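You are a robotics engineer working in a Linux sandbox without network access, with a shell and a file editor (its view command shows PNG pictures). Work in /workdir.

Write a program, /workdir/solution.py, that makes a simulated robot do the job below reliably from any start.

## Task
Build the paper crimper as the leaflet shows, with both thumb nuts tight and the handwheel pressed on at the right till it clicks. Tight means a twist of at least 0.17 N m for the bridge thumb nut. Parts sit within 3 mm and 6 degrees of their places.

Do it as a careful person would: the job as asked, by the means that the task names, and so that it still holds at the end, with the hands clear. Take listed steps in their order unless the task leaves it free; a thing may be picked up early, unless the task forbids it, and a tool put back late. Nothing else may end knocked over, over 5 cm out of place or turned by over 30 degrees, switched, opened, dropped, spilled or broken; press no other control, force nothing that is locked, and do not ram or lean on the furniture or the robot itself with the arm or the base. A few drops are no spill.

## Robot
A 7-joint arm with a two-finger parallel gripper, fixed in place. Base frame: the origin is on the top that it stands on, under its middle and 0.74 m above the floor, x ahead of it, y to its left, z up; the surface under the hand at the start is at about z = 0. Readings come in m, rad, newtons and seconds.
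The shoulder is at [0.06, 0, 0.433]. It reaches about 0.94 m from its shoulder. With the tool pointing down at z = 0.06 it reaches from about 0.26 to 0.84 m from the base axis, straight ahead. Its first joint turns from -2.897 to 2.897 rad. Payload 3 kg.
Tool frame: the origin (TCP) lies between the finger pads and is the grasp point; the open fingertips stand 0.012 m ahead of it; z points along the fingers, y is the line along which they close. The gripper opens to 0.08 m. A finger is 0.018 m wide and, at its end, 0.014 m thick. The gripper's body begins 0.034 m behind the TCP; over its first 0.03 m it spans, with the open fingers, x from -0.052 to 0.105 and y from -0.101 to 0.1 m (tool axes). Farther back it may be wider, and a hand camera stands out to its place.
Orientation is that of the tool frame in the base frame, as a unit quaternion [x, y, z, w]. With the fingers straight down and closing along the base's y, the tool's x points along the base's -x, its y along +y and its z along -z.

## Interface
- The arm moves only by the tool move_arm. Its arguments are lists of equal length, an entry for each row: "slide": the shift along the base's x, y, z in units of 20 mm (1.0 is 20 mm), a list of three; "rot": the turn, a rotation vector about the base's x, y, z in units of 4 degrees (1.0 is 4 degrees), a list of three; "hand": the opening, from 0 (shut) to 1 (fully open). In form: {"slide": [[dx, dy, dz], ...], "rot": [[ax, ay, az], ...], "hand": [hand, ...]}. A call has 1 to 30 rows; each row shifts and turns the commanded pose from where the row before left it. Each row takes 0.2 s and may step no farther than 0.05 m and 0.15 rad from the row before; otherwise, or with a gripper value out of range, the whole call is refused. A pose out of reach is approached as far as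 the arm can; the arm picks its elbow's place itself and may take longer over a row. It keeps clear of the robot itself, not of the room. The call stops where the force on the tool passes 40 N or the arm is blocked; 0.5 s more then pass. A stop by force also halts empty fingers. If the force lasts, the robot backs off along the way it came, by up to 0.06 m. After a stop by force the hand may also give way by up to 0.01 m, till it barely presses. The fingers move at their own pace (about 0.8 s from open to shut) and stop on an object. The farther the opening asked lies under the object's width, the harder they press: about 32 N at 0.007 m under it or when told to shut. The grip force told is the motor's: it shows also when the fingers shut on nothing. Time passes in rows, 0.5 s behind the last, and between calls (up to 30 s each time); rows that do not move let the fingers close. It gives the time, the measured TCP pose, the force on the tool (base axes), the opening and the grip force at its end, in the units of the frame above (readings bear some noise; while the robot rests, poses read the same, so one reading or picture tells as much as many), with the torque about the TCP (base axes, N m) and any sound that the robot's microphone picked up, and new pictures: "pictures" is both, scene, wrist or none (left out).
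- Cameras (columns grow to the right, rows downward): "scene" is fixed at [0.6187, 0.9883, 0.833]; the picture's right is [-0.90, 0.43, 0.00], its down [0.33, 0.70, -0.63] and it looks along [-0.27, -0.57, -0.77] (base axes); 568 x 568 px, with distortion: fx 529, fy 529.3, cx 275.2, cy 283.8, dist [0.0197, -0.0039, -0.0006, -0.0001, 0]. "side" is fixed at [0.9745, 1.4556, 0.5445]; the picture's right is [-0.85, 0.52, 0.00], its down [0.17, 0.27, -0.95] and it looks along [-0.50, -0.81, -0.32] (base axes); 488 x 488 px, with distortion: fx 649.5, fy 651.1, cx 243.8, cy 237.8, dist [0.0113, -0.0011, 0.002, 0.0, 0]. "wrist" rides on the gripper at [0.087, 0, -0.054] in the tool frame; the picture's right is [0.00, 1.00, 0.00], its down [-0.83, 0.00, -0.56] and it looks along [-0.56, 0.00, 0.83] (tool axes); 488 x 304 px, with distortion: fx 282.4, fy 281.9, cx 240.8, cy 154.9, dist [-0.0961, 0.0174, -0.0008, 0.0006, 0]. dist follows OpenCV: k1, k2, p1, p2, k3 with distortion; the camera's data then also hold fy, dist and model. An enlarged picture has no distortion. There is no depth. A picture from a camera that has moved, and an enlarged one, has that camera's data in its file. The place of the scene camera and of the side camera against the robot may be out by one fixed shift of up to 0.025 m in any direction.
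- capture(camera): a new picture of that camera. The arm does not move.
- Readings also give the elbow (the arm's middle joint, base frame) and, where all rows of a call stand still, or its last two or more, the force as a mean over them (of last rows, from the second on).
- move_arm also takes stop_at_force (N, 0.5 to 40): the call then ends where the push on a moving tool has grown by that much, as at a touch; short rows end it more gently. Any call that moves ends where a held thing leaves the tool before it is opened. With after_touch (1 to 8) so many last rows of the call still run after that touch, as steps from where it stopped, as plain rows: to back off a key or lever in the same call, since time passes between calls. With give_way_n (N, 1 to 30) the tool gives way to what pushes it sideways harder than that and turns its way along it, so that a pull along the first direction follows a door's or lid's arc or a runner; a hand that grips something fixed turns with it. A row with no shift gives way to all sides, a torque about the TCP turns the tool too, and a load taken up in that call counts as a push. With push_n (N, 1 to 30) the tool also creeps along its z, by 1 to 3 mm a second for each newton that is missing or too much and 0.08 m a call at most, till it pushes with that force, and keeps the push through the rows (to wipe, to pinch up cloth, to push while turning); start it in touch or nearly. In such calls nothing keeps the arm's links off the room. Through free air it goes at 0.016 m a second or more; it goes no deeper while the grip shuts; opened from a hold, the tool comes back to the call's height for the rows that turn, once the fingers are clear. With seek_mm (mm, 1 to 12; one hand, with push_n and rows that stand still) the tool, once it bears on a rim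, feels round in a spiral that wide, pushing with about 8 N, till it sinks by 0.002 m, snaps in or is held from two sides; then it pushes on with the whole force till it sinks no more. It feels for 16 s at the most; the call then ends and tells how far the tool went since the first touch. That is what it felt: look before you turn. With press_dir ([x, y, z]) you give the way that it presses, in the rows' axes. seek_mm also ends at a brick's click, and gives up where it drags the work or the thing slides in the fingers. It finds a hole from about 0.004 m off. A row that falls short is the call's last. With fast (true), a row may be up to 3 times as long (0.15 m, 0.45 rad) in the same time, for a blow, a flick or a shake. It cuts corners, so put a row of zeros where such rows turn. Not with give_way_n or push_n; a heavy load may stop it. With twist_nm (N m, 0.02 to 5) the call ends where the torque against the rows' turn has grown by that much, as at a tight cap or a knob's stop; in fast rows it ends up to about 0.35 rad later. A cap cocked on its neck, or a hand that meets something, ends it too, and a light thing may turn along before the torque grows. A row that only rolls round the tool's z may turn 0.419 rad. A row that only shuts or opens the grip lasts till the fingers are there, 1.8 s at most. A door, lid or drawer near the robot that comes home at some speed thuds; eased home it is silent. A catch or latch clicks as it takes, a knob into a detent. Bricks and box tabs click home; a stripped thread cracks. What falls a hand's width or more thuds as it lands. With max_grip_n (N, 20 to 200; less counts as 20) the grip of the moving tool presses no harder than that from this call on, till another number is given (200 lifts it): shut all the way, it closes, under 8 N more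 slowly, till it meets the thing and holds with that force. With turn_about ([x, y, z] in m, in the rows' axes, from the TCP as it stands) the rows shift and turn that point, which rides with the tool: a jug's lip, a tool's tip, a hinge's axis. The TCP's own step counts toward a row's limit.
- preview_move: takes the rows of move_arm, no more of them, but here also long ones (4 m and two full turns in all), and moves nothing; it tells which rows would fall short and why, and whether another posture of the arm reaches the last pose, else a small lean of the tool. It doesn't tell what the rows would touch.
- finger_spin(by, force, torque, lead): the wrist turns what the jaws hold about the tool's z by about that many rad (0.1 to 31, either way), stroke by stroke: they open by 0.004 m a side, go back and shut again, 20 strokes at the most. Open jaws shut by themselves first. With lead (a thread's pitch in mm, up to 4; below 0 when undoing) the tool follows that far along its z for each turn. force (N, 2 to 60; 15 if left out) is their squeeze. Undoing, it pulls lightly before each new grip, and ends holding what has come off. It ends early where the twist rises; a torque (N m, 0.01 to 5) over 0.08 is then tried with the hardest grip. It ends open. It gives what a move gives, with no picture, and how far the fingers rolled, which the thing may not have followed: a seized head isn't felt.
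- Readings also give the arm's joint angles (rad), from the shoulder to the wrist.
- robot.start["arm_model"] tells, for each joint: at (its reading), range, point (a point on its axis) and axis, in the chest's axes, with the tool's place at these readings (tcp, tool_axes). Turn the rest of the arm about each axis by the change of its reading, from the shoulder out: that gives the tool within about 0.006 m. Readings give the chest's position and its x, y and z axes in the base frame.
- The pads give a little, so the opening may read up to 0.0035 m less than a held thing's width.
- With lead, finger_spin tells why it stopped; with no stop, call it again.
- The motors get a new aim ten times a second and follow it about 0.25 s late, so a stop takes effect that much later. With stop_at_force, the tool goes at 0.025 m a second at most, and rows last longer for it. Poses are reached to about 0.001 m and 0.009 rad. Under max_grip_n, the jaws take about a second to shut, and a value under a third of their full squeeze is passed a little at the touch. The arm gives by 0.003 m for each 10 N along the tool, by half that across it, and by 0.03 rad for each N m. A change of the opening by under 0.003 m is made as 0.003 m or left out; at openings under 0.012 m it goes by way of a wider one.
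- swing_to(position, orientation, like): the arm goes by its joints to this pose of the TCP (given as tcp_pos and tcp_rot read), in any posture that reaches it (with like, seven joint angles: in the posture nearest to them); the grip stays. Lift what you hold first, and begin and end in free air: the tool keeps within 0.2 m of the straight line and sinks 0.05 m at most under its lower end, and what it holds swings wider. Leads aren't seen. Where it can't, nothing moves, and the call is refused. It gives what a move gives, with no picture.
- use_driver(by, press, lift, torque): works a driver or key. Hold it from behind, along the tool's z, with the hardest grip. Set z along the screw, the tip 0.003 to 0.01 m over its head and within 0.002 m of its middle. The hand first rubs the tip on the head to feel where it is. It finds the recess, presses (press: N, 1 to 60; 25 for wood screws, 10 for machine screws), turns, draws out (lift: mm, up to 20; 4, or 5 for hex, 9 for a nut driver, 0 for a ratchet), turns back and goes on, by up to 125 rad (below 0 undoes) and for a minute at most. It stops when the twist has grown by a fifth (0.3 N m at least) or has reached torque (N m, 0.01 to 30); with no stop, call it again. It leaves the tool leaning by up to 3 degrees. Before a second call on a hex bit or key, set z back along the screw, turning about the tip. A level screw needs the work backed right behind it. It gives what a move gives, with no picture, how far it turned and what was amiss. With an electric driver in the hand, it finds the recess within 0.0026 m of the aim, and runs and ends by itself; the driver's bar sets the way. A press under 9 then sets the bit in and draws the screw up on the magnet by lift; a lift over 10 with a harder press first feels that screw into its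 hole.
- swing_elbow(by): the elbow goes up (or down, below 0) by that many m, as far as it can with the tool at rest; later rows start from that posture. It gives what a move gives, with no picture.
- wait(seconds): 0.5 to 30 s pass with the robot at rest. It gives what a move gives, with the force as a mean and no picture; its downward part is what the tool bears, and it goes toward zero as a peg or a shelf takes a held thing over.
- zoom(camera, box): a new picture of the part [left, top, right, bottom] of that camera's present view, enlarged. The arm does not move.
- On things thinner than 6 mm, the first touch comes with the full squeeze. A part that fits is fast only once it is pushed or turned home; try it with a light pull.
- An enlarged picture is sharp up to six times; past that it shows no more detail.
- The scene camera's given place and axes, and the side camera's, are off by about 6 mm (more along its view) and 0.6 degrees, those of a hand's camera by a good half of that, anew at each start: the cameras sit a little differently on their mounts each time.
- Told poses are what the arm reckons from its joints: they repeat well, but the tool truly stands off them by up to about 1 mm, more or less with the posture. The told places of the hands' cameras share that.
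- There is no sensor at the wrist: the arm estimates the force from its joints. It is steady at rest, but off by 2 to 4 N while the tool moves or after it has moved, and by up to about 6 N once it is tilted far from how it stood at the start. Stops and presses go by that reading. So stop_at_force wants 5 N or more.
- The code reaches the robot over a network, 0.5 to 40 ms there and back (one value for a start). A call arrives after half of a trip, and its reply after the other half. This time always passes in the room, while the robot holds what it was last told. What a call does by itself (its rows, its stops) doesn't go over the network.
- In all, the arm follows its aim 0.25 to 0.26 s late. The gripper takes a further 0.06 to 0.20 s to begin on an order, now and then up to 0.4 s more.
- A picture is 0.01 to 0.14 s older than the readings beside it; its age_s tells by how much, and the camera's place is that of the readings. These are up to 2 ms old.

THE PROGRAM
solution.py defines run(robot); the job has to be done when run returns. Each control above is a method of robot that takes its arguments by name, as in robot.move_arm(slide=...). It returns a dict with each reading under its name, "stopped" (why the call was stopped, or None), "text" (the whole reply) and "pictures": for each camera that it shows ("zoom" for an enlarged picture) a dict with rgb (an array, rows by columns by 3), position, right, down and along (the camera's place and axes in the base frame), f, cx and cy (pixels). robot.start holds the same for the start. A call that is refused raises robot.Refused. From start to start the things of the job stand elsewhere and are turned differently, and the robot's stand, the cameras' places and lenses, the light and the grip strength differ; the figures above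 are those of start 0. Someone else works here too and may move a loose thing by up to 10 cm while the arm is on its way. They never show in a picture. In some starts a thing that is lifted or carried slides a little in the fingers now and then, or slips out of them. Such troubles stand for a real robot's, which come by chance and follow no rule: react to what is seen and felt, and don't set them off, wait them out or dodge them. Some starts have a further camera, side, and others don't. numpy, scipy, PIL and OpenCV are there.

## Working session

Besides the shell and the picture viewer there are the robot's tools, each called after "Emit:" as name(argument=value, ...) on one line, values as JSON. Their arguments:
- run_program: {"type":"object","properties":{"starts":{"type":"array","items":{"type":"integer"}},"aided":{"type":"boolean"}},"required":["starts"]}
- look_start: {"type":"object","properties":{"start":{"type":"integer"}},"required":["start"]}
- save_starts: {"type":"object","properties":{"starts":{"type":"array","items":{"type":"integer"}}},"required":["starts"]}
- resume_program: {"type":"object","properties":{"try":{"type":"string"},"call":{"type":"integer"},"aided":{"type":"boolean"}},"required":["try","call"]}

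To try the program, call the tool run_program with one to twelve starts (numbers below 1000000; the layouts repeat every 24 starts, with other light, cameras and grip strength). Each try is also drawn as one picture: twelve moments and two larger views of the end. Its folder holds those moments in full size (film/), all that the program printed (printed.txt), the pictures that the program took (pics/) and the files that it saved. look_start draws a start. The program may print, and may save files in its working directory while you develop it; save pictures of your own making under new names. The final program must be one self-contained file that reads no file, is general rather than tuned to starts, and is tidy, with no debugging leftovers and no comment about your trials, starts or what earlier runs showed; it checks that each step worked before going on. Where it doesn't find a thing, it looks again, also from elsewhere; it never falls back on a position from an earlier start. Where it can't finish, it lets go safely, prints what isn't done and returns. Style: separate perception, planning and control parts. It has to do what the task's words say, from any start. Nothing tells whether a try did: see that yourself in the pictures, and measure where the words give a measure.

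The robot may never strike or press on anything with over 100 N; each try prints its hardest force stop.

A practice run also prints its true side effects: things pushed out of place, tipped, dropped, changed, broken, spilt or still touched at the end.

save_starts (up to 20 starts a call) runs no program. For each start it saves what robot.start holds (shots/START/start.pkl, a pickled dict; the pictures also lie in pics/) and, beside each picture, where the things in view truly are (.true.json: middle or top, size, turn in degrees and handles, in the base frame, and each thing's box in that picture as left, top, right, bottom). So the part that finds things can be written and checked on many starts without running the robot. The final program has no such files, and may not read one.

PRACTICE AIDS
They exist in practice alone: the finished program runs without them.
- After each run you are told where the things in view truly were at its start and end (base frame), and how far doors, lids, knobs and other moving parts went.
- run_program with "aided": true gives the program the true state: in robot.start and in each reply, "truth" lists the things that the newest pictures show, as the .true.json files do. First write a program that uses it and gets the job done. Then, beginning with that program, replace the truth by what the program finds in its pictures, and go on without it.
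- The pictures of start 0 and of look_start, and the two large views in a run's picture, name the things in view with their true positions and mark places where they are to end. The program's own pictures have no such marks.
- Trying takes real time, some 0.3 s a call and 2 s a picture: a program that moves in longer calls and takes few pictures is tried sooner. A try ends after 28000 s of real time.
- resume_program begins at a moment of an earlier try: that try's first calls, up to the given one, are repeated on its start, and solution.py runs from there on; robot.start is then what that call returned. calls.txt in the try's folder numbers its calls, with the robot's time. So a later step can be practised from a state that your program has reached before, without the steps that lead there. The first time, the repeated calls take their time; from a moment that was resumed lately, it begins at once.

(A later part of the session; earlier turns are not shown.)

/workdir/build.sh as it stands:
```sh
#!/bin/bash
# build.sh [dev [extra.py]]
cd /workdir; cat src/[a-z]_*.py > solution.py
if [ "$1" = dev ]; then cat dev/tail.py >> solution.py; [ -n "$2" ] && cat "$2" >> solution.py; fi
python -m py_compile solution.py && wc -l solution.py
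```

```bash
cd /workdir; cat > solution.py <<'E'
def run(robot):
    print(' | '.join(l for l in robot.start["text"].split('\n') if not l.startswith(('joint', 'elbow', 'chest', 'mean'))))
E
grep -E "finger_spin|twist_nm|seek_mm" runs/088_start64/dev.txt | cut -c1-230 | sed "s/'press_dir': \[[^]]*\]//; s/np.float64//" ; python - <<'E'
import re
for r in ('087','088'):
    L=[l.split() for l in open(f'/workdir/runs/{r}_start64/calls.txt')]
    t=[0]+[float(l[1]) for l in L]
    print(r, ' '.join(f"{l[0]}:{l[3][0]}{t[i+1]-t[i]:.1f}" for i,l in enumerate(L) if i>=326))
E
```

```text
  #52 move_arm {'push_n': 10, 'seek_mm': 4, } z0.062 f[1.7, 0.8, -2.2] w0.0271  row 3: it sank and bears again, or is held the tool went since the f
  #262 move_arm {'push_n': 10, 'seek_mm': 4, } z0.1331 f[0.1, 2.0, 0.9] w0.0236  row 3: it sank and bears again, or is held the tool went since the f
  #273 finger_spin {'by': (13.912646888229139), 'force': 60, 'torque': 0.3, 'lead': 1.0} z0.1317 f[1.3, 0.5, -1.2] w0.0376  None fingers rolled: 13.91 strokes: 5
  #275 finger_spin {'by': (13.912646888229139), 'force': 60, 'torque': 0.3, 'lead': 1.0} z0.131 f[1.3, 1.3, 0.2] w0.0376  None fingers rolled: 13.91 strokes: 6
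  #277 finger_spin {'by': (13.912646888229139), 'force': 60, 'torque': 0.3, 'lead': 1.0} z0.1291 f[1.0, 3.0, 0.9] w0.0376  the twist at the wrist rose to the torque  fingers rolled: 6.37 strokes: 5
  #278 finger_spin {'by': 1.0, 'force': 60, 'torque': 0.3, 'lead': 1.0} z0.129 f[2.6, 2.9, 0.5] w0.0376  None fingers rolled: 0.995 strokes: 1
  #279 finger_spin {'by': 1.0, 'force': 60, 'torque': 0.25, 'lead': 1.0} z0.1289 f[1.0, 1.9, 0.3] w0.0376  the twist at the wrist rose to the torque  fingers rolled: 0.035 strokes: 2
  #307 move_arm {'push_n': 10, 'seek_mm': 4, } z0.1334 f[0.8, 1.3, 0.5] w0.0236  row 3: it sank and bears again, or is held the tool went since the fi
  #318 finger_spin {'by': (13.88604110548814), 'force': 60, 'torque': 0.3, 'lead': 1.0} z0.1323 f[2.6, 2.8, 0.4] w0.0376  None fingers rolled: 13.893 strokes: 5
  #320 finger_spin {'by': (13.88604110548814), 'force': 60, 'torque': 0.3, 'lead': 1.0} z0.1301 f[2.3, 1.8, 0.6] w0.0376  None fingers rolled: 13.893 strokes: 6
  #322 finger_spin {'by': (13.88604110548814), 'force': 60, 'torque': 0.3, 'lead': 1.0} z0.1289 f[1.7, 2.9, -0.2] w0.0367  the twist at the wrist rose to the torque  fingers rolled: 6.266 strokes: 5
  #324 finger_spin {'by': 1.0, 'force': 60, 'torque': 0.3, 'lead': 1.0} z0.1282 f[0.5, 1.4, -0.5] w0.0376  None fingers rolled: 0.995 strokes: 2
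  #325 finger_spin {'by': 1.0, 'force': 60, 'torque': 0.25, 'lead': 1.0} z0.1281 f[1.2, 1.7, 0.7] w0.0376  the twist at the wrist rose to the torque  fingers rolled: 0.035 strokes: 2
087 327:m1.1 328:z0.0 329:m3.5 330:s1.9 331:m1.2 332:z0.0 333:s9.2 334:m1.0 335:p0.0 336:z0.0 337:m2.4 338:m1.5 339:m1.9 340:m1.0 341:m1.3 342:m1.5 343:m1.6 344:s4.0 345:m0.9 346:z0.0 347:z1.1 348:m8.2 349:z0.0 350:z4.8 351:m2.0 352:m3.3 353:m1.3 354:m1.9 355:z0.0 356:m4.8 357:s2.2 358:m1.1 359:z0.0 360:s6.7 361:m0.9 362:p0.1 363:z0.0 364:m3.2 365:m1.5 366:m1.9 367:m0.9 368:m1.7 369:m1.5 370:m1.0 371:s2.0 372:z0.0 373:z1.2 374:m6.5 375:z0.1 376:z0.0 377:m1.9 378:m2.7 379:m0.7 380:m0.7 381:m0.7 382:m1.2 383:m3.1 384:s3.0
088 327:m1.1 328:z0.0 329:m3.4 330:s1.2 331:m1.1 332:z0.1 333:s8.5 334:m0.9 335:p0.1 336:z0.0 337:m2.6 338:m1.5 339:m1.9 340:m0.9 341:m1.4 342:m1.5 343:m1.5 344:s3.9 345:m0.9 346:z0.0 347:z1.2 348:m8.5 349:z0.1 350:z5.4 351:m2.0 352:m3.3 353:m1.1 354:m1.9 355:z0.0 356:m5.0 357:s2.2 358:m1.1 359:z0.0 360:s6.3 361:m0.9 362:p0.1 363:z0.0 364:m3.0 365:m1.5 366:m1.9 367:m0.9 368:m1.3 369:m1.5 370:m1.2 371:s2.0 372:z0.0 373:z1.2 374:m6.4 375:z0.0 376:z0.1 377:m1.9 378:m2.7 379:m0.7 380:m0.7 381:m0.7 382:m1.3 383:m3.1 384:s3.2
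```

Emit:
resume_program(try="087_start64", call=326)

```text
start 64: the program ran to its end; ended at 935 s after 0 calls; force stops 1, the hardest at 46 N; side effects: none; picture: runs/089_start64/film.png
truly, at the start (base frame, m): paper crimper frame middle [0.472, -0.288, 0.064], turned -83.0 degrees; silver drive roller middle [0.678, -0.16, 0.024], turned -100.0 degrees; gold top roller middle [0.23, -0.16, 0.024], turned -91.0 degrees; white bearing block middle [0.265, -0.208, 0.02], turned 91.0 degrees; black pressure block middle [0.158, -0.386, 0.014], turned -165.0 degrees; white bearing block middle [0.792, -0.318, 0.02], turned -37.0 degrees; black pressure block middle [0.563, -0.402, 0.014], turned 13.0 degrees; silver bridge middle [0.25, -0.35, 0.017], turned 0.0 degrees; black feed plate middle [0.514, -0.123, 0.019], turned -81.0 degrees; bridge thumb nut middle [0.133, -0.289, 0.012], turned -146.0 degrees; bridge thumb nut middle [0.673, -0.213, 0.012], turned 21.0 degrees; black handwheel middle [0.726, -0.35, 0.034], turned -179.0 degrees; paper crimper leaflet middle [0.494, 0.065, 0.133], turned -8.0 degrees; blue project board middle [0.45, -0.27, 0.011], turned 0.0 degrees
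truly, at the end (base frame, m): paper crimper frame middle [0.471, -0.289, 0.064], turned -83.0 degrees; silver drive roller middle [0.49, -0.294, 0.056], turned -173.0 degrees; gold top roller middle [0.489, -0.288, 0.084], turned 7.0 degrees; white bearing block middle [0.496, -0.337, 0.076], turned 97.0 degrees; black pressure block middle [0.482, -0.235, 0.098], turned -83.0 degrees; white bearing block middle [0.483, -0.236, 0.076], turned 97.0 degrees; black pressure block middle [0.495, -0.337, 0.098], turned 97.0 degrees; silver bridge middle [0.489, -0.287, 0.11], turned 97.0 degrees; black feed plate middle [0.514, -0.123, 0.019], turned -81.0 degrees; bridge thumb nut middle [0.463, -0.238, 0.119], turned -130.0 degrees; bridge thumb nut middle [0.514, -0.335, 0.119], turned 146.0 degrees; black handwheel middle [0.726, -0.351, 0.034], turned 180.0 degrees; blue project board middle [0.45, -0.27, 0.011], turned 0.0 degrees; paper crimper leaflet middle [0.494, 0.065, 0.133], turned -8.0 degrees
time_s: 935.2 | tcp_pos: [0.4633, -0.2379, 0.1289] | tcp_rot: [0.68, 0.733, 0.002, -0.003] | ft_force: [2.1, 0.9, -0.7] | ft_torque: [-0.09, 0.22, -0.03] | gripper_width: 0.0347 | grasp_force: 0.1 | stops so far: 1, the hardest at 46 N
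```

Emit:
resume_program(try="087_start64", call=274)

```text
start 64: the program ran to its end; ended at 562 s after 0 calls; force stops 1, the hardest at 46 N; side effects: none; picture: runs/090_start64/film.png
truly, at the start (base frame, m): paper crimper frame middle [0.472, -0.288, 0.064], turned -83.0 degrees; silver drive roller middle [0.678, -0.16, 0.024], turned -100.0 degrees; gold top roller middle [0.23, -0.16, 0.024], turned -91.0 degrees; white bearing block middle [0.265, -0.208, 0.02], turned 91.0 degrees; black pressure block middle [0.158, -0.386, 0.014], turned -165.0 degrees; white bearing block middle [0.792, -0.318, 0.02], turned -37.0 degrees; black pressure block middle [0.563, -0.402, 0.014], turned 13.0 degrees; silver bridge middle [0.25, -0.35, 0.017], turned 0.0 degrees; black feed plate middle [0.514, -0.123, 0.019], turned -81.0 degrees; bridge thumb nut middle [0.133, -0.289, 0.012], turned -146.0 degrees; bridge thumb nut middle [0.673, -0.213, 0.012], turned 21.0 degrees; black handwheel middle [0.726, -0.35, 0.034], turned -179.0 degrees; paper crimper leaflet middle [0.494, 0.065, 0.133], turned -8.0 degrees; blue project board middle [0.45, -0.27, 0.011], turned 0.0 degrees
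truly, at the end (base frame, m): paper crimper frame middle [0.472, -0.289, 0.064], turned -83.0 degrees; silver drive roller middle [0.49, -0.294, 0.056], turned -173.0 degrees; gold top roller middle [0.49, -0.287, 0.084], turned 7.0 degrees; white bearing block middle [0.496, -0.337, 0.076], turned 97.0 degrees; black pressure block middle [0.482, -0.235, 0.098], turned -83.0 degrees; white bearing block middle [0.483, -0.236, 0.076], turned 97.0 degrees; black pressure block middle [0.495, -0.337, 0.098], turned 97.0 degrees; silver bridge middle [0.489, -0.287, 0.11], turned 97.0 degrees; black feed plate middle [0.514, -0.123, 0.019], turned -81.0 degrees; bridge thumb nut middle [0.133, -0.289, 0.012], turned -146.0 degrees; bridge thumb nut middle [0.514, -0.335, 0.122], turned -145.0 degrees; black handwheel middle [0.726, -0.35, 0.034], turned 180.0 degrees; blue project board middle [0.45, -0.27, 0.011], turned 0.0 degrees; paper crimper leaflet middle [0.494, 0.065, 0.133], turned -8.0 degrees
time_s: 562.0 | tcp_pos: [0.5143, -0.3345, 0.1321] | tcp_rot: [0.984, 0.18, 0.003, 0.0] | ft_force: [0.0, 2.0, -0.4] | ft_torque: [-0.26, -0.16, 0.04] | gripper_width: 0.0376 | grasp_force: 0.1 | stops so far: 1, the hardest at 46 N | fingers rolled: 14.155 | strokes: 5
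```

```bash
cd /workdir; python - <<'E'
for r in ('087','088'):
    L=[l.split() for l in open(f'/workdir/runs/{r}_start64/calls.txt')]
    t=[0]+[float(l[1]) for l in L]
    print(r, ' '.join(f"{l[0]}:{l[3][0]}{t[i+1]-t[i]:.1f}" for i,l in enumerate(L) if 250<=i<327))
E
```

```text
087 251:m1.3 252:m1.5 253:m1.4 254:s4.4 255:m0.9 256:z0.0 257:z1.1 258:m4.9 259:z0.0 260:z3.3 261:m1.9 262:m1.5 263:m5.9 264:m7.9 265:m1.9 266:m1.2 267:z0.0 268:m1.6 269:m1.0 270:s5.2 271:m0.9 272:m2.1 273:m0.9 274:f45.2 275:m0.9 276:f64.1 277:m0.9 278:f38.2 279:f7.5 280:f12.5 281:m0.9 282:m1.1 283:z0.0 284:m3.3 285:s2.0 286:m1.3 287:z0.0 288:s7.8 289:m0.9 290:p0.0 291:z0.0 292:m2.6 293:m1.5 294:m1.9 295:m0.9 296:m1.2 297:m1.5 298:m1.4 299:s2.6 300:m1.6 301:z0.1 302:z1.1 303:m5.0 304:z0.0 305:z3.4 306:m1.9 307:m1.8 308:m5.6 309:m5.9 310:m1.6 311:m1.1 312:z0.0 313:m1.7 314:m0.8 315:s5.2 316:m0.9 317:m1.9 318:m0.9 319:f45.0 320:m0.9 321:f64.0 322:m0.9 323:f37.9 324:f15.8 325:f12.3 326:m0.9 327:m1.1
088 251:m1.5 252:m1.6 253:s4.3 254:m0.9 255:z0.0 256:z1.2 257:m4.6 258:z0.0 259:z3.2 260:m2.0 261:m1.9 262:m6.7 263:m5.9 264:m1.2 265:m1.1 266:z0.0 267:m1.7 268:m0.8 269:s5.2 270:m1.0 271:m1.9 272:m0.9 273:f44.6 274:m1.0 275:f62.5 276:m0.9 277:f38.4 278:f7.5 279:f12.6 280:m0.9 281:m1.1 282:z0.1 283:m3.0 284:s2.0 285:m1.3 286:z0.1 287:s7.3 288:m0.9 289:p0.0 290:z0.0 291:m2.5 292:m1.5 293:m1.9 294:m0.9 295:m1.1 296:m1.5 297:m1.5 298:s2.2 299:m0.9 300:z0.0 301:z1.3 302:m5.3 303:z0.0 304:z3.8 305:m2.0 306:m1.5 307:m6.0 308:m5.9 309:m1.1 310:m1.1 311:z0.0 312:m1.8 313:m0.8 314:s5.2 315:m0.9 316:m1.9 317:m0.9 318:f45.2 319:m0.9 320:f63.7 321:m1.0 322:f38.6 323:m0.9 324:f15.8 325:f12.6 326:m0.9 327:m1.1
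```

Emit:
resume_program(try="087_start64", call=264)

```text
start 64: the program ran to its end; ended at 502 s after 0 calls; force stops 1, the hardest at 46 N; side effects: crimp nut1 is still touched; picture: runs/091_start64/film.png
truly, at the start (base frame, m): paper crimper frame middle [0.472, -0.288, 0.064], turned -83.0 degrees; silver drive roller middle [0.678, -0.16, 0.024], turned -100.0 degrees; gold top roller middle [0.23, -0.16, 0.024], turned -91.0 degrees; white bearing block middle [0.265, -0.208, 0.02], turned 91.0 degrees; black pressure block middle [0.158, -0.386, 0.014], turned -165.0 degrees; white bearing block middle [0.792, -0.318, 0.02], turned -37.0 degrees; black pressure block middle [0.563, -0.402, 0.014], turned 13.0 degrees; silver bridge middle [0.25, -0.35, 0.017], turned 0.0 degrees; black feed plate middle [0.514, -0.123, 0.019], turned -81.0 degrees; bridge thumb nut middle [0.133, -0.289, 0.012], turned -146.0 degrees; bridge thumb nut middle [0.673, -0.213, 0.012], turned 21.0 degrees; black handwheel middle [0.726, -0.35, 0.034], turned -179.0 degrees; paper crimper leaflet middle [0.494, 0.065, 0.133], turned -8.0 degrees; blue project board middle [0.45, -0.27, 0.011], turned 0.0 degrees
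truly, at the end (base frame, m): paper crimper frame middle [0.472, -0.289, 0.064], turned -83.0 degrees; silver drive roller middle [0.49, -0.294, 0.056], turned -173.0 degrees; gold top roller middle [0.49, -0.287, 0.084], turned 7.0 degrees; white bearing block middle [0.496, -0.337, 0.076], turned 97.0 degrees; black pressure block middle [0.482, -0.235, 0.098], turned -83.0 degrees; white bearing block middle [0.483, -0.236, 0.076], turned 97.0 degrees; black pressure block middle [0.495, -0.337, 0.098], turned 97.0 degrees; silver bridge middle [0.489, -0.287, 0.11], turned 97.0 degrees; black feed plate middle [0.514, -0.123, 0.019], turned -81.0 degrees; bridge thumb nut middle [0.133, -0.289, 0.012], turned -146.0 degrees; bridge thumb nut middle [0.514, -0.335, 0.125], turned -60.0 degrees; black handwheel middle [0.726, -0.35, 0.034], turned 179.0 degrees; blue project board middle [0.45, -0.27, 0.011], turned 0.0 degrees; paper crimper leaflet middle [0.494, 0.065, 0.133], turned -8.0 degrees
time_s: 502.0 | tcp_pos: [0.5143, -0.3344, 0.1327] | tcp_rot: [0.795, 0.607, 0.006, -0.002] | ft_force: [1.8, 7.6, -2.7] | ft_torque: [-0.34, -0.07, 0.21] | gripper_width: 0.0236 | grasp_force: 33.3 | stops so far: 1, the hardest at 46 N
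```

```bash
cd /workdir; grep -n "FIRST_TURN" src/*; python - <<'E'
L=[l.split() for l in open(f'/workdir/runs/087_start34/calls.txt')]
t=[0]+[float(l[1]) for l in L]
print(' '.join(f"{l[0]}:{l[3][0]}{t[i+1]-t[i]:.1f}" for i,l in enumerate(L) if 300<=i<406))
E
grep -h "seek_mm" runs/08[068]*/dev.txt | grep -E "z0.13" | sed "s/{.*}//" | cut -c1-250 | head -20
```

```text
src/f_planning.py:10:FIRST_TURN = 3.8          # rad by which a nut is turned onto its stud before it is let go
src/f_planning.py:446:            wound_up = (self.kinematics.low[6] + self.kinematics.high[6] - FIRST_TURN) / 2
src/i_job.py:252:                 for angle in np.linspace(0, FIRST_TURN, 28)[1:]]
301:m1.0 302:m1.4 303:z0.1 304:m4.5 305:s4.1 306:m1.5 307:z0.1 308:m5.1 309:m1.1 310:m1.3 311:m1.7 312:s1.6 313:m1.0 314:z0.0 315:m3.5 316:s2.1 317:m1.1 318:p0.0 319:z0.0 320:m3.1 321:s2.0 322:m0.9 323:p0.1 324:z0.0 325:m2.6 326:m1.6 327:m2.1 328:m0.9 329:m1.4 330:m1.5 331:m1.5 332:s6.3 333:m0.9 334:z0.0 335:z1.0 336:m5.1 337:z0.0 338:z3.4 339:m2.0 340:m1.6 341:m5.0 342:m0.9 343:z0.0 344:z3.3 345:m1.8 346:m1.5 347:m5.7 348:m6.1 349:m1.3 350:m1.1 351:z0.1 352:m1.6 353:m0.8 354:s5.3 355:m0.9 356:m2.1 357:m1.0 358:f44.3 359:m0.9 360:f63.4 361:m1.0 362:f51.4 363:f7.5 364:f17.2 365:f12.6 366:m0.9 367:m1.2 368:z0.0 369:m3.0 370:s1.5 371:m1.3 372:z0.0 373:m3.0 374:s3.4 375:m0.9 376:p0.0 377:z0.1 378:m2.3 379:m1.5 380:m2.1 381:m0.9 382:m1.2 383:m1.5 384:m1.4 385:s3.6 386:m0.9 387:z0.0 388:z1.0 389:m4.9 390:z0.1 391:z3.4 392:m1.9 393:m1.7 394:m6.4 395:m5.9 396:m1.1 397:m1.1 398:z0.1 399:m1.5 400:m1.0 401:s5.2 402:m0.9 403:m2.1 404:m0.9 405:f44.1 406:m0.9
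  #270 move_arm  z0.1333 f[2.5, -0.2, -0.3] w0.0238  row 3: it sank and bears again, or is held the tool went since the first touch: [0.0004, -0.0007, -0.0007]
  #345 move_arm  z0.1334 f[3.5, -3.2, 0.6] w0.0238  row 3: it sank and bears again, or is held the tool went since the first touch: [-0.0011, 0.0014, -0.0032]
  #333 move_arm  z0.133 f[0.1, -0.2, 1.0] w0.0238  row 3: it sank and bears again, or is held the tool went since the first touch: [-0.0005, -0.0009, -0.0034]
  #379 move_arm  z0.1326 f[0.8, 1.2, 1.9] w0.024  row 3: it sank and bears again, or is held the tool went since the first touch: [-0.0018, -0.0005, -0.003]
  #286 move_arm  z0.1321 f[-0.3, 1.1, 1.1] w0.0236  row 3: it sank and bears again, or is held the tool went since the first touch: [0.0002, -0.0002, -0.0003]
  #337 move_arm  z0.1343 f[0.7, -1.6, 1.0] w0.0236  row 3: it sank and bears again, or is held the tool went since the first touch: [0.0001, -0.0001, -0.0001]
  #376 move_arm  z0.134 f[0.6, -0.2, 1.3] w0.0237  row 3: it sank and bears again, or is held the tool went since the first touch: [-0.0001, 0.0, -0.0001]
  #422 move_arm  z0.133 f[-0.9, 0.7, 0.5] w0.0242  row 3: it sank and bears again, or is held the tool went since the first touch: [0.0, 0.0, -0.0001]
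  #105 move_arm  z0.1334 f[-0.6, 0.8, 0.9] w0.0236  row 3: it sank and bears again, or is held the tool went since the first touch: [0.0002, 0.0, -0.0004]
  #304 move_arm  z0.1332 f[0.5, -1.2, 1.2] w0.0237  row 3: it sank and bears again, or is held the tool went since the first touch: [-0.001, -0.0003, -0.0001]
  #351 move_arm  z0.1336 f[-1.1, -1.1, 2.7] w0.0239  row 3: it sank and bears again, or is held the tool went since the first touch: [0.0006, 0.0004, -0.0004]
  #262 move_arm  z0.1331 f[0.1, 2.0, 0.9] w0.0236  row 3: it sank and bears again, or is held the tool went since the first touch: [0.0001, -0.0002, -0.0004]
  #307 move_arm  z0.1334 f[0.8, 1.3, 0.5] w0.0236  row 3: it sank and bears again, or is held the tool went since the first touch: [0.0002, -0.0002, -0.0003]
```

```bash
cd /workdir; cat > solution.py <<'E'
def run(robot):
    print(robot.start["stopped"], ' | '.join(l for l in robot.start["text"].split('\n') if not l.startswith(('joint', 'elbow', 'chest', 'mean'))))
E
python - <<'E'
for r in ('087','088'):
    L=[l.split() for l in open(f'/workdir/runs/{r}_start64/calls.txt')]
    t=[0]+[float(l[1]) for l in L]
    print(r, ' '.join(f"{l[0]}:{l[3][0]}{t[i+1]-t[i]:.1f}" for i,l in enumerate(L) if 28<=i<251 and l[3][0] in 'ms'))
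E
grep -E "^#" runs/088_start64/dev.txt | cut -c1-50 | head -24 | tr '\n' ';'
```

```text
087 31:m4.7 32:s0.7 33:m0.9 36:m3.4 37:m1.5 38:m1.9 39:m0.9 40:m1.1 41:m1.6 42:m1.5 43:s2.2 44:m1.0 47:m5.4 50:m1.3 51:m3.3 52:m3.5 53:m1.1 54:m2.1 56:m2.5 57:s1.7 58:m1.1 60:s5.2 61:m0.9 64:m2.3 65:m1.5 66:m2.1 67:m0.9 68:m1.3 69:m1.5 70:m1.3 71:s2.0 74:m4.0 77:m1.4 78:m3.7 79:m3.5 80:m6.4 81:m1.1 82:m1.9 84:m2.3 85:s2.1 86:m1.5 88:s8.2 89:m0.9 92:m2.3 93:m1.5 94:m2.1 95:m0.9 96:m1.1 97:m1.5 99:m4.0 100:s5.1 101:m1.5 103:m5.5 104:m1.1 105:m1.4 106:m0.9 107:s1.1 109:s7.4 110:m0.9 113:m2.3 114:m1.5 115:m1.9 116:m0.9 117:m1.3 118:m1.5 119:m1.4 120:s1.6 123:m4.2 126:m1.6 127:m3.5 128:m3.5 129:m1.1 130:m1.9 132:m3.4 133:s1.5 134:m1.3 136:s5.1 137:m0.9 140:m2.2 141:m1.6 142:m1.9 143:m0.9 144:m1.1 145:m1.5 146:m1.5 147:s2.5 148:m0.9 151:m4.5 154:m1.9 155:m3.5 156:m1.3 157:m1.5 159:m3.2 160:s2.5 161:m1.1 163:s5.3 164:m0.9 167:m2.6 168:m1.5 169:m1.9 170:m0.9 171:m1.1 172:m1.5 173:m1.4 174:s2.7 175:m0.9 178:m4.2 181:m1.9 182:m2.9 183:m1.3 184:m1.5 186:s4.4 188:s4.5 189:m0.9 192:m2.0 193:m1.5 194:m1.9 195:m0.9 196:m1.1 197:m1.5 198:m1.5 199:s2.7 200:m1.7 203:m4.3 206:m2.0 207:m2.9 208:m1.1 209:m1.5 211:m3.5 212:s1.1 213:m1.1 215:s3.5 216:m0.9 219:m2.4 220:m1.5 221:m2.1 222:m0.9 223:m1.3 224:m1.5 225:m1.4 226:s2.4 227:m0.9 230:m6.2 233:m1.7 234:m3.1 235:m1.2 236:m1.3 238:m3.8 239:s1.5 240:m1.4 242:m3.6 243:s4.4 244:m0.9 247:m2.9 248:m1.5 249:m2.2 250:m0.9 251:m1.3
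088 31:m4.2 32:s0.7 33:m0.9 36:m3.5 37:m1.5 38:m2.1 39:m1.0 40:m1.1 41:m1.5 42:m1.4 43:s2.2 44:m0.9 47:m5.0 50:m1.3 51:m3.4 52:m4.5 53:m1.1 54:m2.1 56:m2.5 57:s1.7 58:m1.1 60:s5.8 61:m0.9 64:m2.3 65:m1.5 66:m2.2 67:m0.9 68:m1.3 69:m1.5 70:m1.4 71:s2.0 74:m3.7 77:m1.3 78:m3.5 79:m3.5 80:m1.1 81:m1.9 83:s3.5 84:m0.9 86:s6.9 87:m1.0 90:m2.2 91:m1.5 92:m1.9 93:m0.9 94:m1.1 95:m1.5 97:m3.4 98:s4.3 99:m1.5 101:m5.3 102:m1.1 103:m1.3 104:m0.9 105:s1.1 107:m4.7 108:s2.5 109:m1.1 112:m2.1 113:m1.5 114:m2.1 115:m0.9 116:m1.1 117:m1.5 118:m1.6 119:s3.4 120:m0.9 123:m3.4 126:m1.3 127:m3.5 128:m3.5 129:m1.1 130:m1.9 132:m2.9 133:s1.5 134:m1.3 136:s4.4 137:m0.9 140:m2.0 141:m1.5 142:m1.9 143:m0.9 144:m1.3 145:m1.5 146:m1.5 147:s2.5 148:m0.9 151:m3.8 154:m1.5 155:m3.5 156:m1.3 157:m1.6 159:m2.8 160:s2.5 161:m1.1 163:s4.6 164:m0.9 167:m2.3 168:m1.5 169:m1.9 170:m1.2 171:m1.6 172:m1.4 173:s2.7 174:m0.9 177:m3.7 180:m1.5 181:m2.9 182:m1.3 183:m1.5 185:s3.4 187:s3.3 188:m1.0 191:m1.7 192:m1.6 193:m1.9 194:m0.9 195:m1.1 196:m1.5 197:m1.4 198:s2.0 199:m0.9 202:m3.6 205:m1.7 206:m2.9 207:m1.1 208:m1.5 210:m2.9 211:s1.9 212:m1.9 214:s3.2 215:m1.0 218:m2.2 219:m1.5 220:m2.1 221:m1.0 222:m1.6 223:m1.5 224:m1.4 225:s2.3 226:m0.9 229:m5.4 232:m1.8 233:m3.2 234:m1.1 235:m1.3 237:m3.0 238:s1.6 239:m1.3 241:m2.9 242:s4.3 243:m0.9 246:m2.7 247:m1.4 248:m2.1 249:m1.0 250:m1.3 251:m1.5
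#0 t0 prepare ;#24 t59 do ===== 0 silver drive roller;#35 t102 take silver drive roller p-0 r0 w28 [-10.;#50 t126 enter ;#55 t137 do ===== 1 white bearing block;#63 t149 take white bearing block p40 r-0 w16 [ 0.;#77 t170 enter ;#82 t180 do ===== 2 white bearing block;#89 t192 take white bearing block p10 r0 w28 [ 0. ;#95 t201 put_down ;#111 t228 take white bearing block p-0 r0 w16 [ 5.;#126 t250 enter ;#131 t260 do ===== 3 gold top roller;#139 t272 take gold top roller p10 r15 w28 [0. 6.];#154 t293 enter ;#158 t300 do ===== 4 black pressure block;#166 t311 take black pressure block p-0 r0 w16 [ 0;#180 t333 enter ;#184 t338 do ===== 5 black pressure block;#190 t346 take black pressure block p0 r0 w16 [15.;#205 t367 enter ;#209 t373 do ===== 6 silver bridge;#217 t384 take silver bridge p0 r-0 w54 [0. 5.] c0;#232 t410 enter ;
```

Emit:
resume_program(try="087_start64", call=80)

```text
start 64: the program ran to its end; ended at 186 s after 0 calls; force stops 0; side effects: crimp block0 is still touched; picture: runs/092_start64/film.png
truly, at the start (base frame, m): paper crimper frame middle [0.472, -0.288, 0.064], turned -83.0 degrees; silver drive roller middle [0.678, -0.16, 0.024], turned -100.0 degrees; gold top roller middle [0.23, -0.16, 0.024], turned -91.0 degrees; white bearing block middle [0.265, -0.208, 0.02], turned 91.0 degrees; black pressure block middle [0.158, -0.386, 0.014], turned -165.0 degrees; white bearing block middle [0.792, -0.318, 0.02], turned -37.0 degrees; black pressure block middle [0.563, -0.402, 0.014], turned 13.0 degrees; silver bridge middle [0.25, -0.35, 0.017], turned 0.0 degrees; black feed plate middle [0.514, -0.123, 0.019], turned -81.0 degrees; bridge thumb nut middle [0.133, -0.289, 0.012], turned -146.0 degrees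; bridge thumb nut middle [0.673, -0.213, 0.012], turned 21.0 degrees; black handwheel middle [0.726, -0.35, 0.034], turned -179.0 degrees; paper crimper leaflet middle [0.494, 0.065, 0.133], turned -8.0 degrees; blue project board middle [0.45, -0.27, 0.011], turned 0.0 degrees
truly, at the end (base frame, m): paper crimper frame middle [0.472, -0.288, 0.064], turned -83.0 degrees; silver drive roller middle [0.49, -0.293, 0.056], turned -173.0 degrees; gold top roller middle [0.23, -0.16, 0.024], turned -91.0 degrees; white bearing block middle [0.495, -0.336, 0.076], turned 97.0 degrees; black pressure block middle [0.158, -0.386, 0.014], turned -165.0 degrees; white bearing block middle [0.792, -0.318, 0.02], turned -37.0 degrees; black pressure block middle [0.563, -0.402, 0.014], turned 13.0 degrees; silver bridge middle [0.25, -0.35, 0.017], turned 0.0 degrees; black feed plate middle [0.514, -0.123, 0.019], turned -81.0 degrees; bridge thumb nut middle [0.133, -0.289, 0.012], turned -146.0 degrees; bridge thumb nut middle [0.673, -0.213, 0.012], turned 21.0 degrees; black handwheel middle [0.726, -0.35, 0.034], turned -180.0 degrees; blue project board middle [0.45, -0.27, 0.011], turned 0.0 degrees; paper crimper leaflet middle [0.494, 0.065, 0.133], turned -8.0 degrees
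stopped in row 3: it sank and bears again, or is held from two sides; the commanded pose is now the measured one time_s: 185.6 | tcp_pos: [0.5076, -0.3348, 0.0899] | tcp_rot: [-0.064, 0.935, -0.026, -0.347] | ft_force: [0.4, -0.2, 1.5] | ft_torque: [0.1, -0.28, -0.02] | gripper_width: 0.0154 | grasp_force: 33.4 | the tool went since the first touch: [0.0005, 0.0002, -0.0001] | stopped in row 3: it sank and bears again, or is held from two sides; the commanded pose is now the measured one
```

```bash
cd /workdir; sed -n '/^#55 t137/,/^#82 t180/p' runs/088_start64/dev.txt | cut -c1-200 | tail -9; cp bak/solution_final3.py solution.py
```

```text
  #63 [28] loose block q0.88 (s0.82 c0.97 v1.00 e233) d-0.1 0.2 0.5 -0.1 0.1 -0.2 at [ 264.6 -208.9   20.5] up[-0.  0.  1.]
#63 t149 take white bearing block p40 r-0 w16 [ 0. 19.] c3.4
  #72 [29] frame frame q0.77 (s0.85 c0.68 v0.79 e607) d0.4 0.1 0.1 0.1 -0.1 -0.1
  #73 [30] held block q0.88 (s0.86 c0.94 v0.94 e99) d-0.1 -0.5 -0.2 -0.3 0.0 0.3
  #75 [31] held block q0.86 (s0.85 c0.88 v0.94 e100) d0.1 0.1 0.1 -0.1 -0.3 0.2
  #76 [32] frame frame q0.75 (s0.82 c0.68 v0.81 e609) d-0.2 -0.2 -0.0 -0.0 0.0 0.0
#77 t170 enter 
  #82 [33] seated block q0.96 (s0.95 c0.97 v0.71 e94) d0.1 -0.1 0.0 0.4 -0.4 -0.1
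#82 t180 do ===== 2 white bearing block
```

```bash
cd /workdir; cat > dev/probe.py <<'E'
def run(robot):
    print(' | '.join(l for l in robot.start["text"].split('\n') if not l.startswith(('joint', 'elbow', 'chest', 'mean'))))
E
cp dev/probe.py solution.py
```

```text
(no output)
```

Emit:
resume_program(try="087_start64", call=263)

```text
start 64: the program ran to its end; ended at 494 s after 0 calls; force stops 1, the hardest at 46 N; side effects: crimp nut1 is still touched; picture: runs/093_start64/film.png
truly, at the start (base frame, m): paper crimper frame middle [0.472, -0.288, 0.064], turned -83.0 degrees; silver drive roller middle [0.678, -0.16, 0.024], turned -100.0 degrees; gold top roller middle [0.23, -0.16, 0.024], turned -91.0 degrees; white bearing block middle [0.265, -0.208, 0.02], turned 91.0 degrees; black pressure block middle [0.158, -0.386, 0.014], turned -165.0 degrees; white bearing block middle [0.792, -0.318, 0.02], turned -37.0 degrees; black pressure block middle [0.563, -0.402, 0.014], turned 13.0 degrees; silver bridge middle [0.25, -0.35, 0.017], turned 0.0 degrees; black feed plate middle [0.514, -0.123, 0.019], turned -81.0 degrees; bridge thumb nut middle [0.133, -0.289, 0.012], turned -146.0 degrees; bridge thumb nut middle [0.673, -0.213, 0.012], turned 21.0 degrees; black handwheel middle [0.726, -0.35, 0.034], turned -179.0 degrees; paper crimper leaflet middle [0.494, 0.065, 0.133], turned -8.0 degrees; blue project board middle [0.45, -0.27, 0.011], turned 0.0 degrees
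truly, at the end (base frame, m): paper crimper frame middle [0.472, -0.289, 0.064], turned -83.0 degrees; silver drive roller middle [0.49, -0.294, 0.056], turned -173.0 degrees; gold top roller middle [0.49, -0.287, 0.084], turned 7.0 degrees; white bearing block middle [0.496, -0.337, 0.076], turned 97.0 degrees; black pressure block middle [0.482, -0.235, 0.098], turned -83.0 degrees; white bearing block middle [0.483, -0.236, 0.076], turned 97.0 degrees; black pressure block middle [0.495, -0.337, 0.098], turned 97.0 degrees; silver bridge middle [0.489, -0.287, 0.11], turned 97.0 degrees; black feed plate middle [0.514, -0.123, 0.019], turned -81.0 degrees; bridge thumb nut middle [0.133, -0.289, 0.012], turned -146.0 degrees; bridge thumb nut middle [0.514, -0.334, 0.125], turned 158.0 degrees; black handwheel middle [0.726, -0.35, 0.034], turned -180.0 degrees; blue project board middle [0.45, -0.27, 0.011], turned 0.0 degrees; paper crimper leaflet middle [0.494, 0.065, 0.133], turned -8.0 degrees
time_s: 494.1 | tcp_pos: [0.5144, -0.3346, 0.1332] | tcp_rot: [0.83, -0.558, -0.001, 0.005] | ft_force: [0.6, 0.5, -1.0] | ft_torque: [-0.27, -0.01, 0.02] | gripper_width: 0.0236 | grasp_force: 33.4 | the tool went since the first touch: [0.0001, -0.0003, -0.0004] | stops so far: 1, the hardest at 46 N | stopped in row 3: it sank and bears again, or is held from two sides; the commanded pose is now the measured one
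```

Emit:
resume_program(try="087_start64", call=184)

```text
start 64: the program ran to its end; ended at 359 s after 0 calls; force stops 1, the hardest at 46 N; side effects: none; picture: runs/094_start64/film.png
truly, at the start (base frame, m): paper crimper frame middle [0.472, -0.288, 0.064], turned -83.0 degrees; silver drive roller middle [0.678, -0.16, 0.024], turned -100.0 degrees; gold top roller middle [0.23, -0.16, 0.024], turned -91.0 degrees; white bearing block middle [0.265, -0.208, 0.02], turned 91.0 degrees; black pressure block middle [0.158, -0.386, 0.014], turned -165.0 degrees; white bearing block middle [0.792, -0.318, 0.02], turned -37.0 degrees; black pressure block middle [0.563, -0.402, 0.014], turned 13.0 degrees; silver bridge middle [0.25, -0.35, 0.017], turned 0.0 degrees; black feed plate middle [0.514, -0.123, 0.019], turned -81.0 degrees; bridge thumb nut middle [0.133, -0.289, 0.012], turned -146.0 degrees; bridge thumb nut middle [0.673, -0.213, 0.012], turned 21.0 degrees; black handwheel middle [0.726, -0.35, 0.034], turned -179.0 degrees; paper crimper leaflet middle [0.494, 0.065, 0.133], turned -8.0 degrees; blue project board middle [0.45, -0.27, 0.011], turned 0.0 degrees
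truly, at the end (base frame, m): paper crimper frame middle [0.472, -0.289, 0.064], turned -83.0 degrees; silver drive roller middle [0.49, -0.294, 0.056], turned -173.0 degrees; gold top roller middle [0.489, -0.287, 0.084], turned 7.0 degrees; white bearing block middle [0.496, -0.337, 0.076], turned 97.0 degrees; black pressure block middle [0.158, -0.386, 0.014], turned -165.0 degrees; white bearing block middle [0.483, -0.236, 0.076], turned 97.0 degrees; black pressure block middle [0.495, -0.337, 0.098], turned 97.0 degrees; silver bridge middle [0.25, -0.35, 0.017], turned 0.0 degrees; black feed plate middle [0.514, -0.123, 0.019], turned -81.0 degrees; bridge thumb nut middle [0.133, -0.289, 0.012], turned -146.0 degrees; bridge thumb nut middle [0.673, -0.213, 0.012], turned 21.0 degrees; black handwheel middle [0.726, -0.35, 0.034], turned 180.0 degrees; blue project board middle [0.45, -0.27, 0.011], turned 0.0 degrees; paper crimper leaflet middle [0.494, 0.065, 0.133], turned -8.0 degrees
time_s: 359.1 | tcp_pos: [0.4948, -0.3373, 0.1593] | tcp_rot: [-0.066, 0.998, 0.0, 0.003] | ft_force: [2.2, 1.1, -0.5] | ft_torque: [-0.21, 0.02, -0.01] | gripper_width: 0.0258 | grasp_force: 0.1 | stops so far: 1, the hardest at 46 N
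```

Emit:
resume_program(try="087_start64", call=128)

```text
start 64: the program ran to its end; ended at 270 s after 0 calls; force stops 0; side effects: crimp block1 is still touched; picture: runs/095_start64/film.png
truly, at the start (base frame, m): paper crimper frame middle [0.472, -0.288, 0.064], turned -83.0 degrees; silver drive roller middle [0.678, -0.16, 0.024], turned -100.0 degrees; gold top roller middle [0.23, -0.16, 0.024], turned -91.0 degrees; white bearing block middle [0.265, -0.208, 0.02], turned 91.0 degrees; black pressure block middle [0.158, -0.386, 0.014], turned -165.0 degrees; white bearing block middle [0.792, -0.318, 0.02], turned -37.0 degrees; black pressure block middle [0.563, -0.402, 0.014], turned 13.0 degrees; silver bridge middle [0.25, -0.35, 0.017], turned 0.0 degrees; black feed plate middle [0.514, -0.123, 0.019], turned -81.0 degrees; bridge thumb nut middle [0.133, -0.289, 0.012], turned -146.0 degrees; bridge thumb nut middle [0.673, -0.213, 0.012], turned 21.0 degrees; black handwheel middle [0.726, -0.35, 0.034], turned -179.0 degrees; paper crimper leaflet middle [0.494, 0.065, 0.133], turned -8.0 degrees; blue project board middle [0.45, -0.27, 0.011], turned 0.0 degrees
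truly, at the end (base frame, m): paper crimper frame middle [0.472, -0.288, 0.064], turned -83.0 degrees; silver drive roller middle [0.49, -0.294, 0.056], turned -173.0 degrees; gold top roller middle [0.23, -0.16, 0.024], turned -90.0 degrees; white bearing block middle [0.495, -0.336, 0.076], turned 97.0 degrees; black pressure block middle [0.158, -0.386, 0.014], turned -165.0 degrees; white bearing block middle [0.482, -0.236, 0.076], turned 97.0 degrees; black pressure block middle [0.563, -0.402, 0.014], turned 13.0 degrees; silver bridge middle [0.25, -0.35, 0.017], turned 0.0 degrees; black feed plate middle [0.514, -0.123, 0.019], turned -81.0 degrees; bridge thumb nut middle [0.133, -0.289, 0.012], turned -146.0 degrees; bridge thumb nut middle [0.673, -0.213, 0.012], turned 21.0 degrees; black handwheel middle [0.726, -0.35, 0.034], turned -180.0 degrees; blue project board middle [0.45, -0.27, 0.011], turned 0.0 degrees; paper crimper leaflet middle [0.494, 0.065, 0.133], turned -8.0 degrees
time_s: 270.4 | tcp_pos: [0.4818, -0.2357, 0.0897] | tcp_rot: [-0.067, 0.998, 0.002, -0.003] | ft_force: [0.4, 0.3, -0.3] | ft_torque: [0.04, -0.16, 0.19] | gripper_width: 0.0158 | grasp_force: 33.3
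```

Emit:
resume_program(try="087_start64", call=156)

```text
start 64: the program ran to its end; ended at 315 s after 0 calls; force stops 1, the hardest at 46 N; side effects: none; picture: runs/096_start64/film.png
truly, at the start (base frame, m): paper crimper frame middle [0.472, -0.288, 0.064], turned -83.0 degrees; silver drive roller middle [0.678, -0.16, 0.024], turned -100.0 degrees; gold top roller middle [0.23, -0.16, 0.024], turned -91.0 degrees; white bearing block middle [0.265, -0.208, 0.02], turned 91.0 degrees; black pressure block middle [0.158, -0.386, 0.014], turned -165.0 degrees; white bearing block middle [0.792, -0.318, 0.02], turned -37.0 degrees; black pressure block middle [0.563, -0.402, 0.014], turned 13.0 degrees; silver bridge middle [0.25, -0.35, 0.017], turned 0.0 degrees; black feed plate middle [0.514, -0.123, 0.019], turned -81.0 degrees; bridge thumb nut middle [0.133, -0.289, 0.012], turned -146.0 degrees; bridge thumb nut middle [0.673, -0.213, 0.012], turned 21.0 degrees; black handwheel middle [0.726, -0.35, 0.034], turned -179.0 degrees; paper crimper leaflet middle [0.494, 0.065, 0.133], turned -8.0 degrees; blue project board middle [0.45, -0.27, 0.011], turned 0.0 degrees
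truly, at the end (base frame, m): paper crimper frame middle [0.472, -0.288, 0.064], turned -83.0 degrees; silver drive roller middle [0.49, -0.294, 0.056], turned -173.0 degrees; gold top roller middle [0.49, -0.287, 0.084], turned 7.0 degrees; white bearing block middle [0.496, -0.337, 0.076], turned 97.0 degrees; black pressure block middle [0.158, -0.386, 0.014], turned -165.0 degrees; white bearing block middle [0.483, -0.236, 0.076], turned 97.0 degrees; black pressure block middle [0.563, -0.402, 0.014], turned 13.0 degrees; silver bridge middle [0.25, -0.35, 0.017], turned 0.0 degrees; black feed plate middle [0.514, -0.123, 0.019], turned -81.0 degrees; bridge thumb nut middle [0.133, -0.289, 0.012], turned -146.0 degrees; bridge thumb nut middle [0.673, -0.213, 0.012], turned 21.0 degrees; black handwheel middle [0.726, -0.35, 0.034], turned 180.0 degrees; blue project board middle [0.45, -0.27, 0.011], turned 0.0 degrees; paper crimper leaflet middle [0.494, 0.065, 0.133], turned -8.0 degrees
time_s: 314.5 | tcp_pos: [0.4893, -0.2862, 0.09] | tcp_rot: [0.746, -0.662, 0.06, 0.052] | ft_force: [1.4, 0.4, -0.5] | ft_torque: [-0.19, 0.1, 0.35] | gripper_width: 0.0382 | grasp_force: 0.1 | stops so far: 1, the hardest at 46 N
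```

Emit:
resume_program(try="087_start64", call=145)

```text
start 64: the program ran to its end; ended at 295 s after 0 calls; force stops 1, the hardest at 46 N; side effects: crimp upper is still touched; picture: runs/097_start64/film.png
truly, at the start (base frame, m): paper crimper frame middle [0.472, -0.288, 0.064], turned -83.0 degrees; silver drive roller middle [0.678, -0.16, 0.024], turned -100.0 degrees; gold top roller middle [0.23, -0.16, 0.024], turned -91.0 degrees; white bearing block middle [0.265, -0.208, 0.02], turned 91.0 degrees; black pressure block middle [0.158, -0.386, 0.014], turned -165.0 degrees; white bearing block middle [0.792, -0.318, 0.02], turned -37.0 degrees; black pressure block middle [0.563, -0.402, 0.014], turned 13.0 degrees; silver bridge middle [0.25, -0.35, 0.017], turned 0.0 degrees; black feed plate middle [0.514, -0.123, 0.019], turned -81.0 degrees; bridge thumb nut middle [0.133, -0.289, 0.012], turned -146.0 degrees; bridge thumb nut middle [0.673, -0.213, 0.012], turned 21.0 degrees; black handwheel middle [0.726, -0.35, 0.034], turned -179.0 degrees; paper crimper leaflet middle [0.494, 0.065, 0.133], turned -8.0 degrees; blue project board middle [0.45, -0.27, 0.011], turned 0.0 degrees
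truly, at the end (base frame, m): paper crimper frame middle [0.472, -0.288, 0.064], turned -83.0 degrees; silver drive roller middle [0.49, -0.294, 0.056], turned -173.0 degrees; gold top roller middle [0.229, -0.16, 0.049], turned 99.0 degrees; white bearing block middle [0.495, -0.336, 0.076], turned 97.0 degrees; black pressure block middle [0.158, -0.386, 0.014], turned -165.0 degrees; white bearing block middle [0.482, -0.236, 0.076], turned 98.0 degrees; black pressure block middle [0.563, -0.402, 0.014], turned 13.0 degrees; silver bridge middle [0.25, -0.35, 0.017], turned 0.0 degrees; black feed plate middle [0.514, -0.123, 0.019], turned -81.0 degrees; bridge thumb nut middle [0.133, -0.289, 0.012], turned -146.0 degrees; bridge thumb nut middle [0.673, -0.213, 0.012], turned 21.0 degrees; black handwheel middle [0.726, -0.35, 0.034], turned 180.0 degrees; blue project board middle [0.45, -0.27, 0.011], turned 0.0 degrees; paper crimper leaflet middle [0.494, 0.065, 0.133], turned -8.0 degrees; red end knob middle [0.25, -0.1, -0.37], turned 0.0 degrees
time_s: 294.8 | tcp_pos: [0.2305, -0.1618, 0.0538] | tcp_rot: [-0.007, 0.988, 0.129, -0.086] | ft_force: [0.2, 1.6, -0.9] | ft_torque: [-0.27, -0.19, 0.28] | gripper_width: 0.0271 | grasp_force: 33.3 | stops so far: 1, the hardest at 46 N
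```

Emit:
resume_program(try="087_start64", call=143)

```text
start 64: the program ran to its end; ended at 292 s after 0 calls; force stops 0; side effects: none; picture: runs/098_start64/film.png
truly, at the start (base frame, m): paper crimper frame middle [0.472, -0.288, 0.064], turned -83.0 degrees; silver drive roller middle [0.678, -0.16, 0.024], turned -100.0 degrees; gold top roller middle [0.23, -0.16, 0.024], turned -91.0 degrees; white bearing block middle [0.265, -0.208, 0.02], turned 91.0 degrees; black pressure block middle [0.158, -0.386, 0.014], turned -165.0 degrees; white bearing block middle [0.792, -0.318, 0.02], turned -37.0 degrees; black pressure block middle [0.563, -0.402, 0.014], turned 13.0 degrees; silver bridge middle [0.25, -0.35, 0.017], turned 0.0 degrees; black feed plate middle [0.514, -0.123, 0.019], turned -81.0 degrees; bridge thumb nut middle [0.133, -0.289, 0.012], turned -146.0 degrees; bridge thumb nut middle [0.673, -0.213, 0.012], turned 21.0 degrees; black handwheel middle [0.726, -0.35, 0.034], turned -179.0 degrees; paper crimper leaflet middle [0.494, 0.065, 0.133], turned -8.0 degrees; blue project board middle [0.45, -0.27, 0.011], turned 0.0 degrees
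truly, at the end (base frame, m): paper crimper frame middle [0.472, -0.288, 0.064], turned -83.0 degrees; silver drive roller middle [0.49, -0.294, 0.056], turned -173.0 degrees; gold top roller middle [0.23, -0.16, 0.024], turned -90.0 degrees; white bearing block middle [0.495, -0.336, 0.076], turned 97.0 degrees; black pressure block middle [0.158, -0.386, 0.014], turned -165.0 degrees; white bearing block middle [0.482, -0.236, 0.076], turned 98.0 degrees; black pressure block middle [0.563, -0.402, 0.014], turned 13.0 degrees; silver bridge middle [0.25, -0.35, 0.017], turned 0.0 degrees; black feed plate middle [0.514, -0.123, 0.019], turned -81.0 degrees; bridge thumb nut middle [0.133, -0.289, 0.012], turned -146.0 degrees; bridge thumb nut middle [0.673, -0.213, 0.012], turned 21.0 degrees; black handwheel middle [0.726, -0.35, 0.034], turned -180.0 degrees; blue project board middle [0.45, -0.27, 0.011], turned 0.0 degrees; paper crimper leaflet middle [0.494, 0.065, 0.133], turned -8.0 degrees; red end knob middle [0.25, -0.1, -0.37], turned 0.0 degrees
time_s: 292.2 | tcp_pos: [0.2306, -0.1617, 0.0286] | tcp_rot: [-0.011, 0.988, 0.13, -0.087] | ft_force: [0.5, 2.0, 0.0] | ft_torque: [-0.08, -0.18, 0.14] | gripper_width: 0.0376 | grasp_force: 0.1
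```

```bash
cd /workdir; cp bak/solution_final3.py solution.py; ./build.sh; cmp solution.py bak/solution_final3.py && echo same
```

```text
2852 solution.py
same
```

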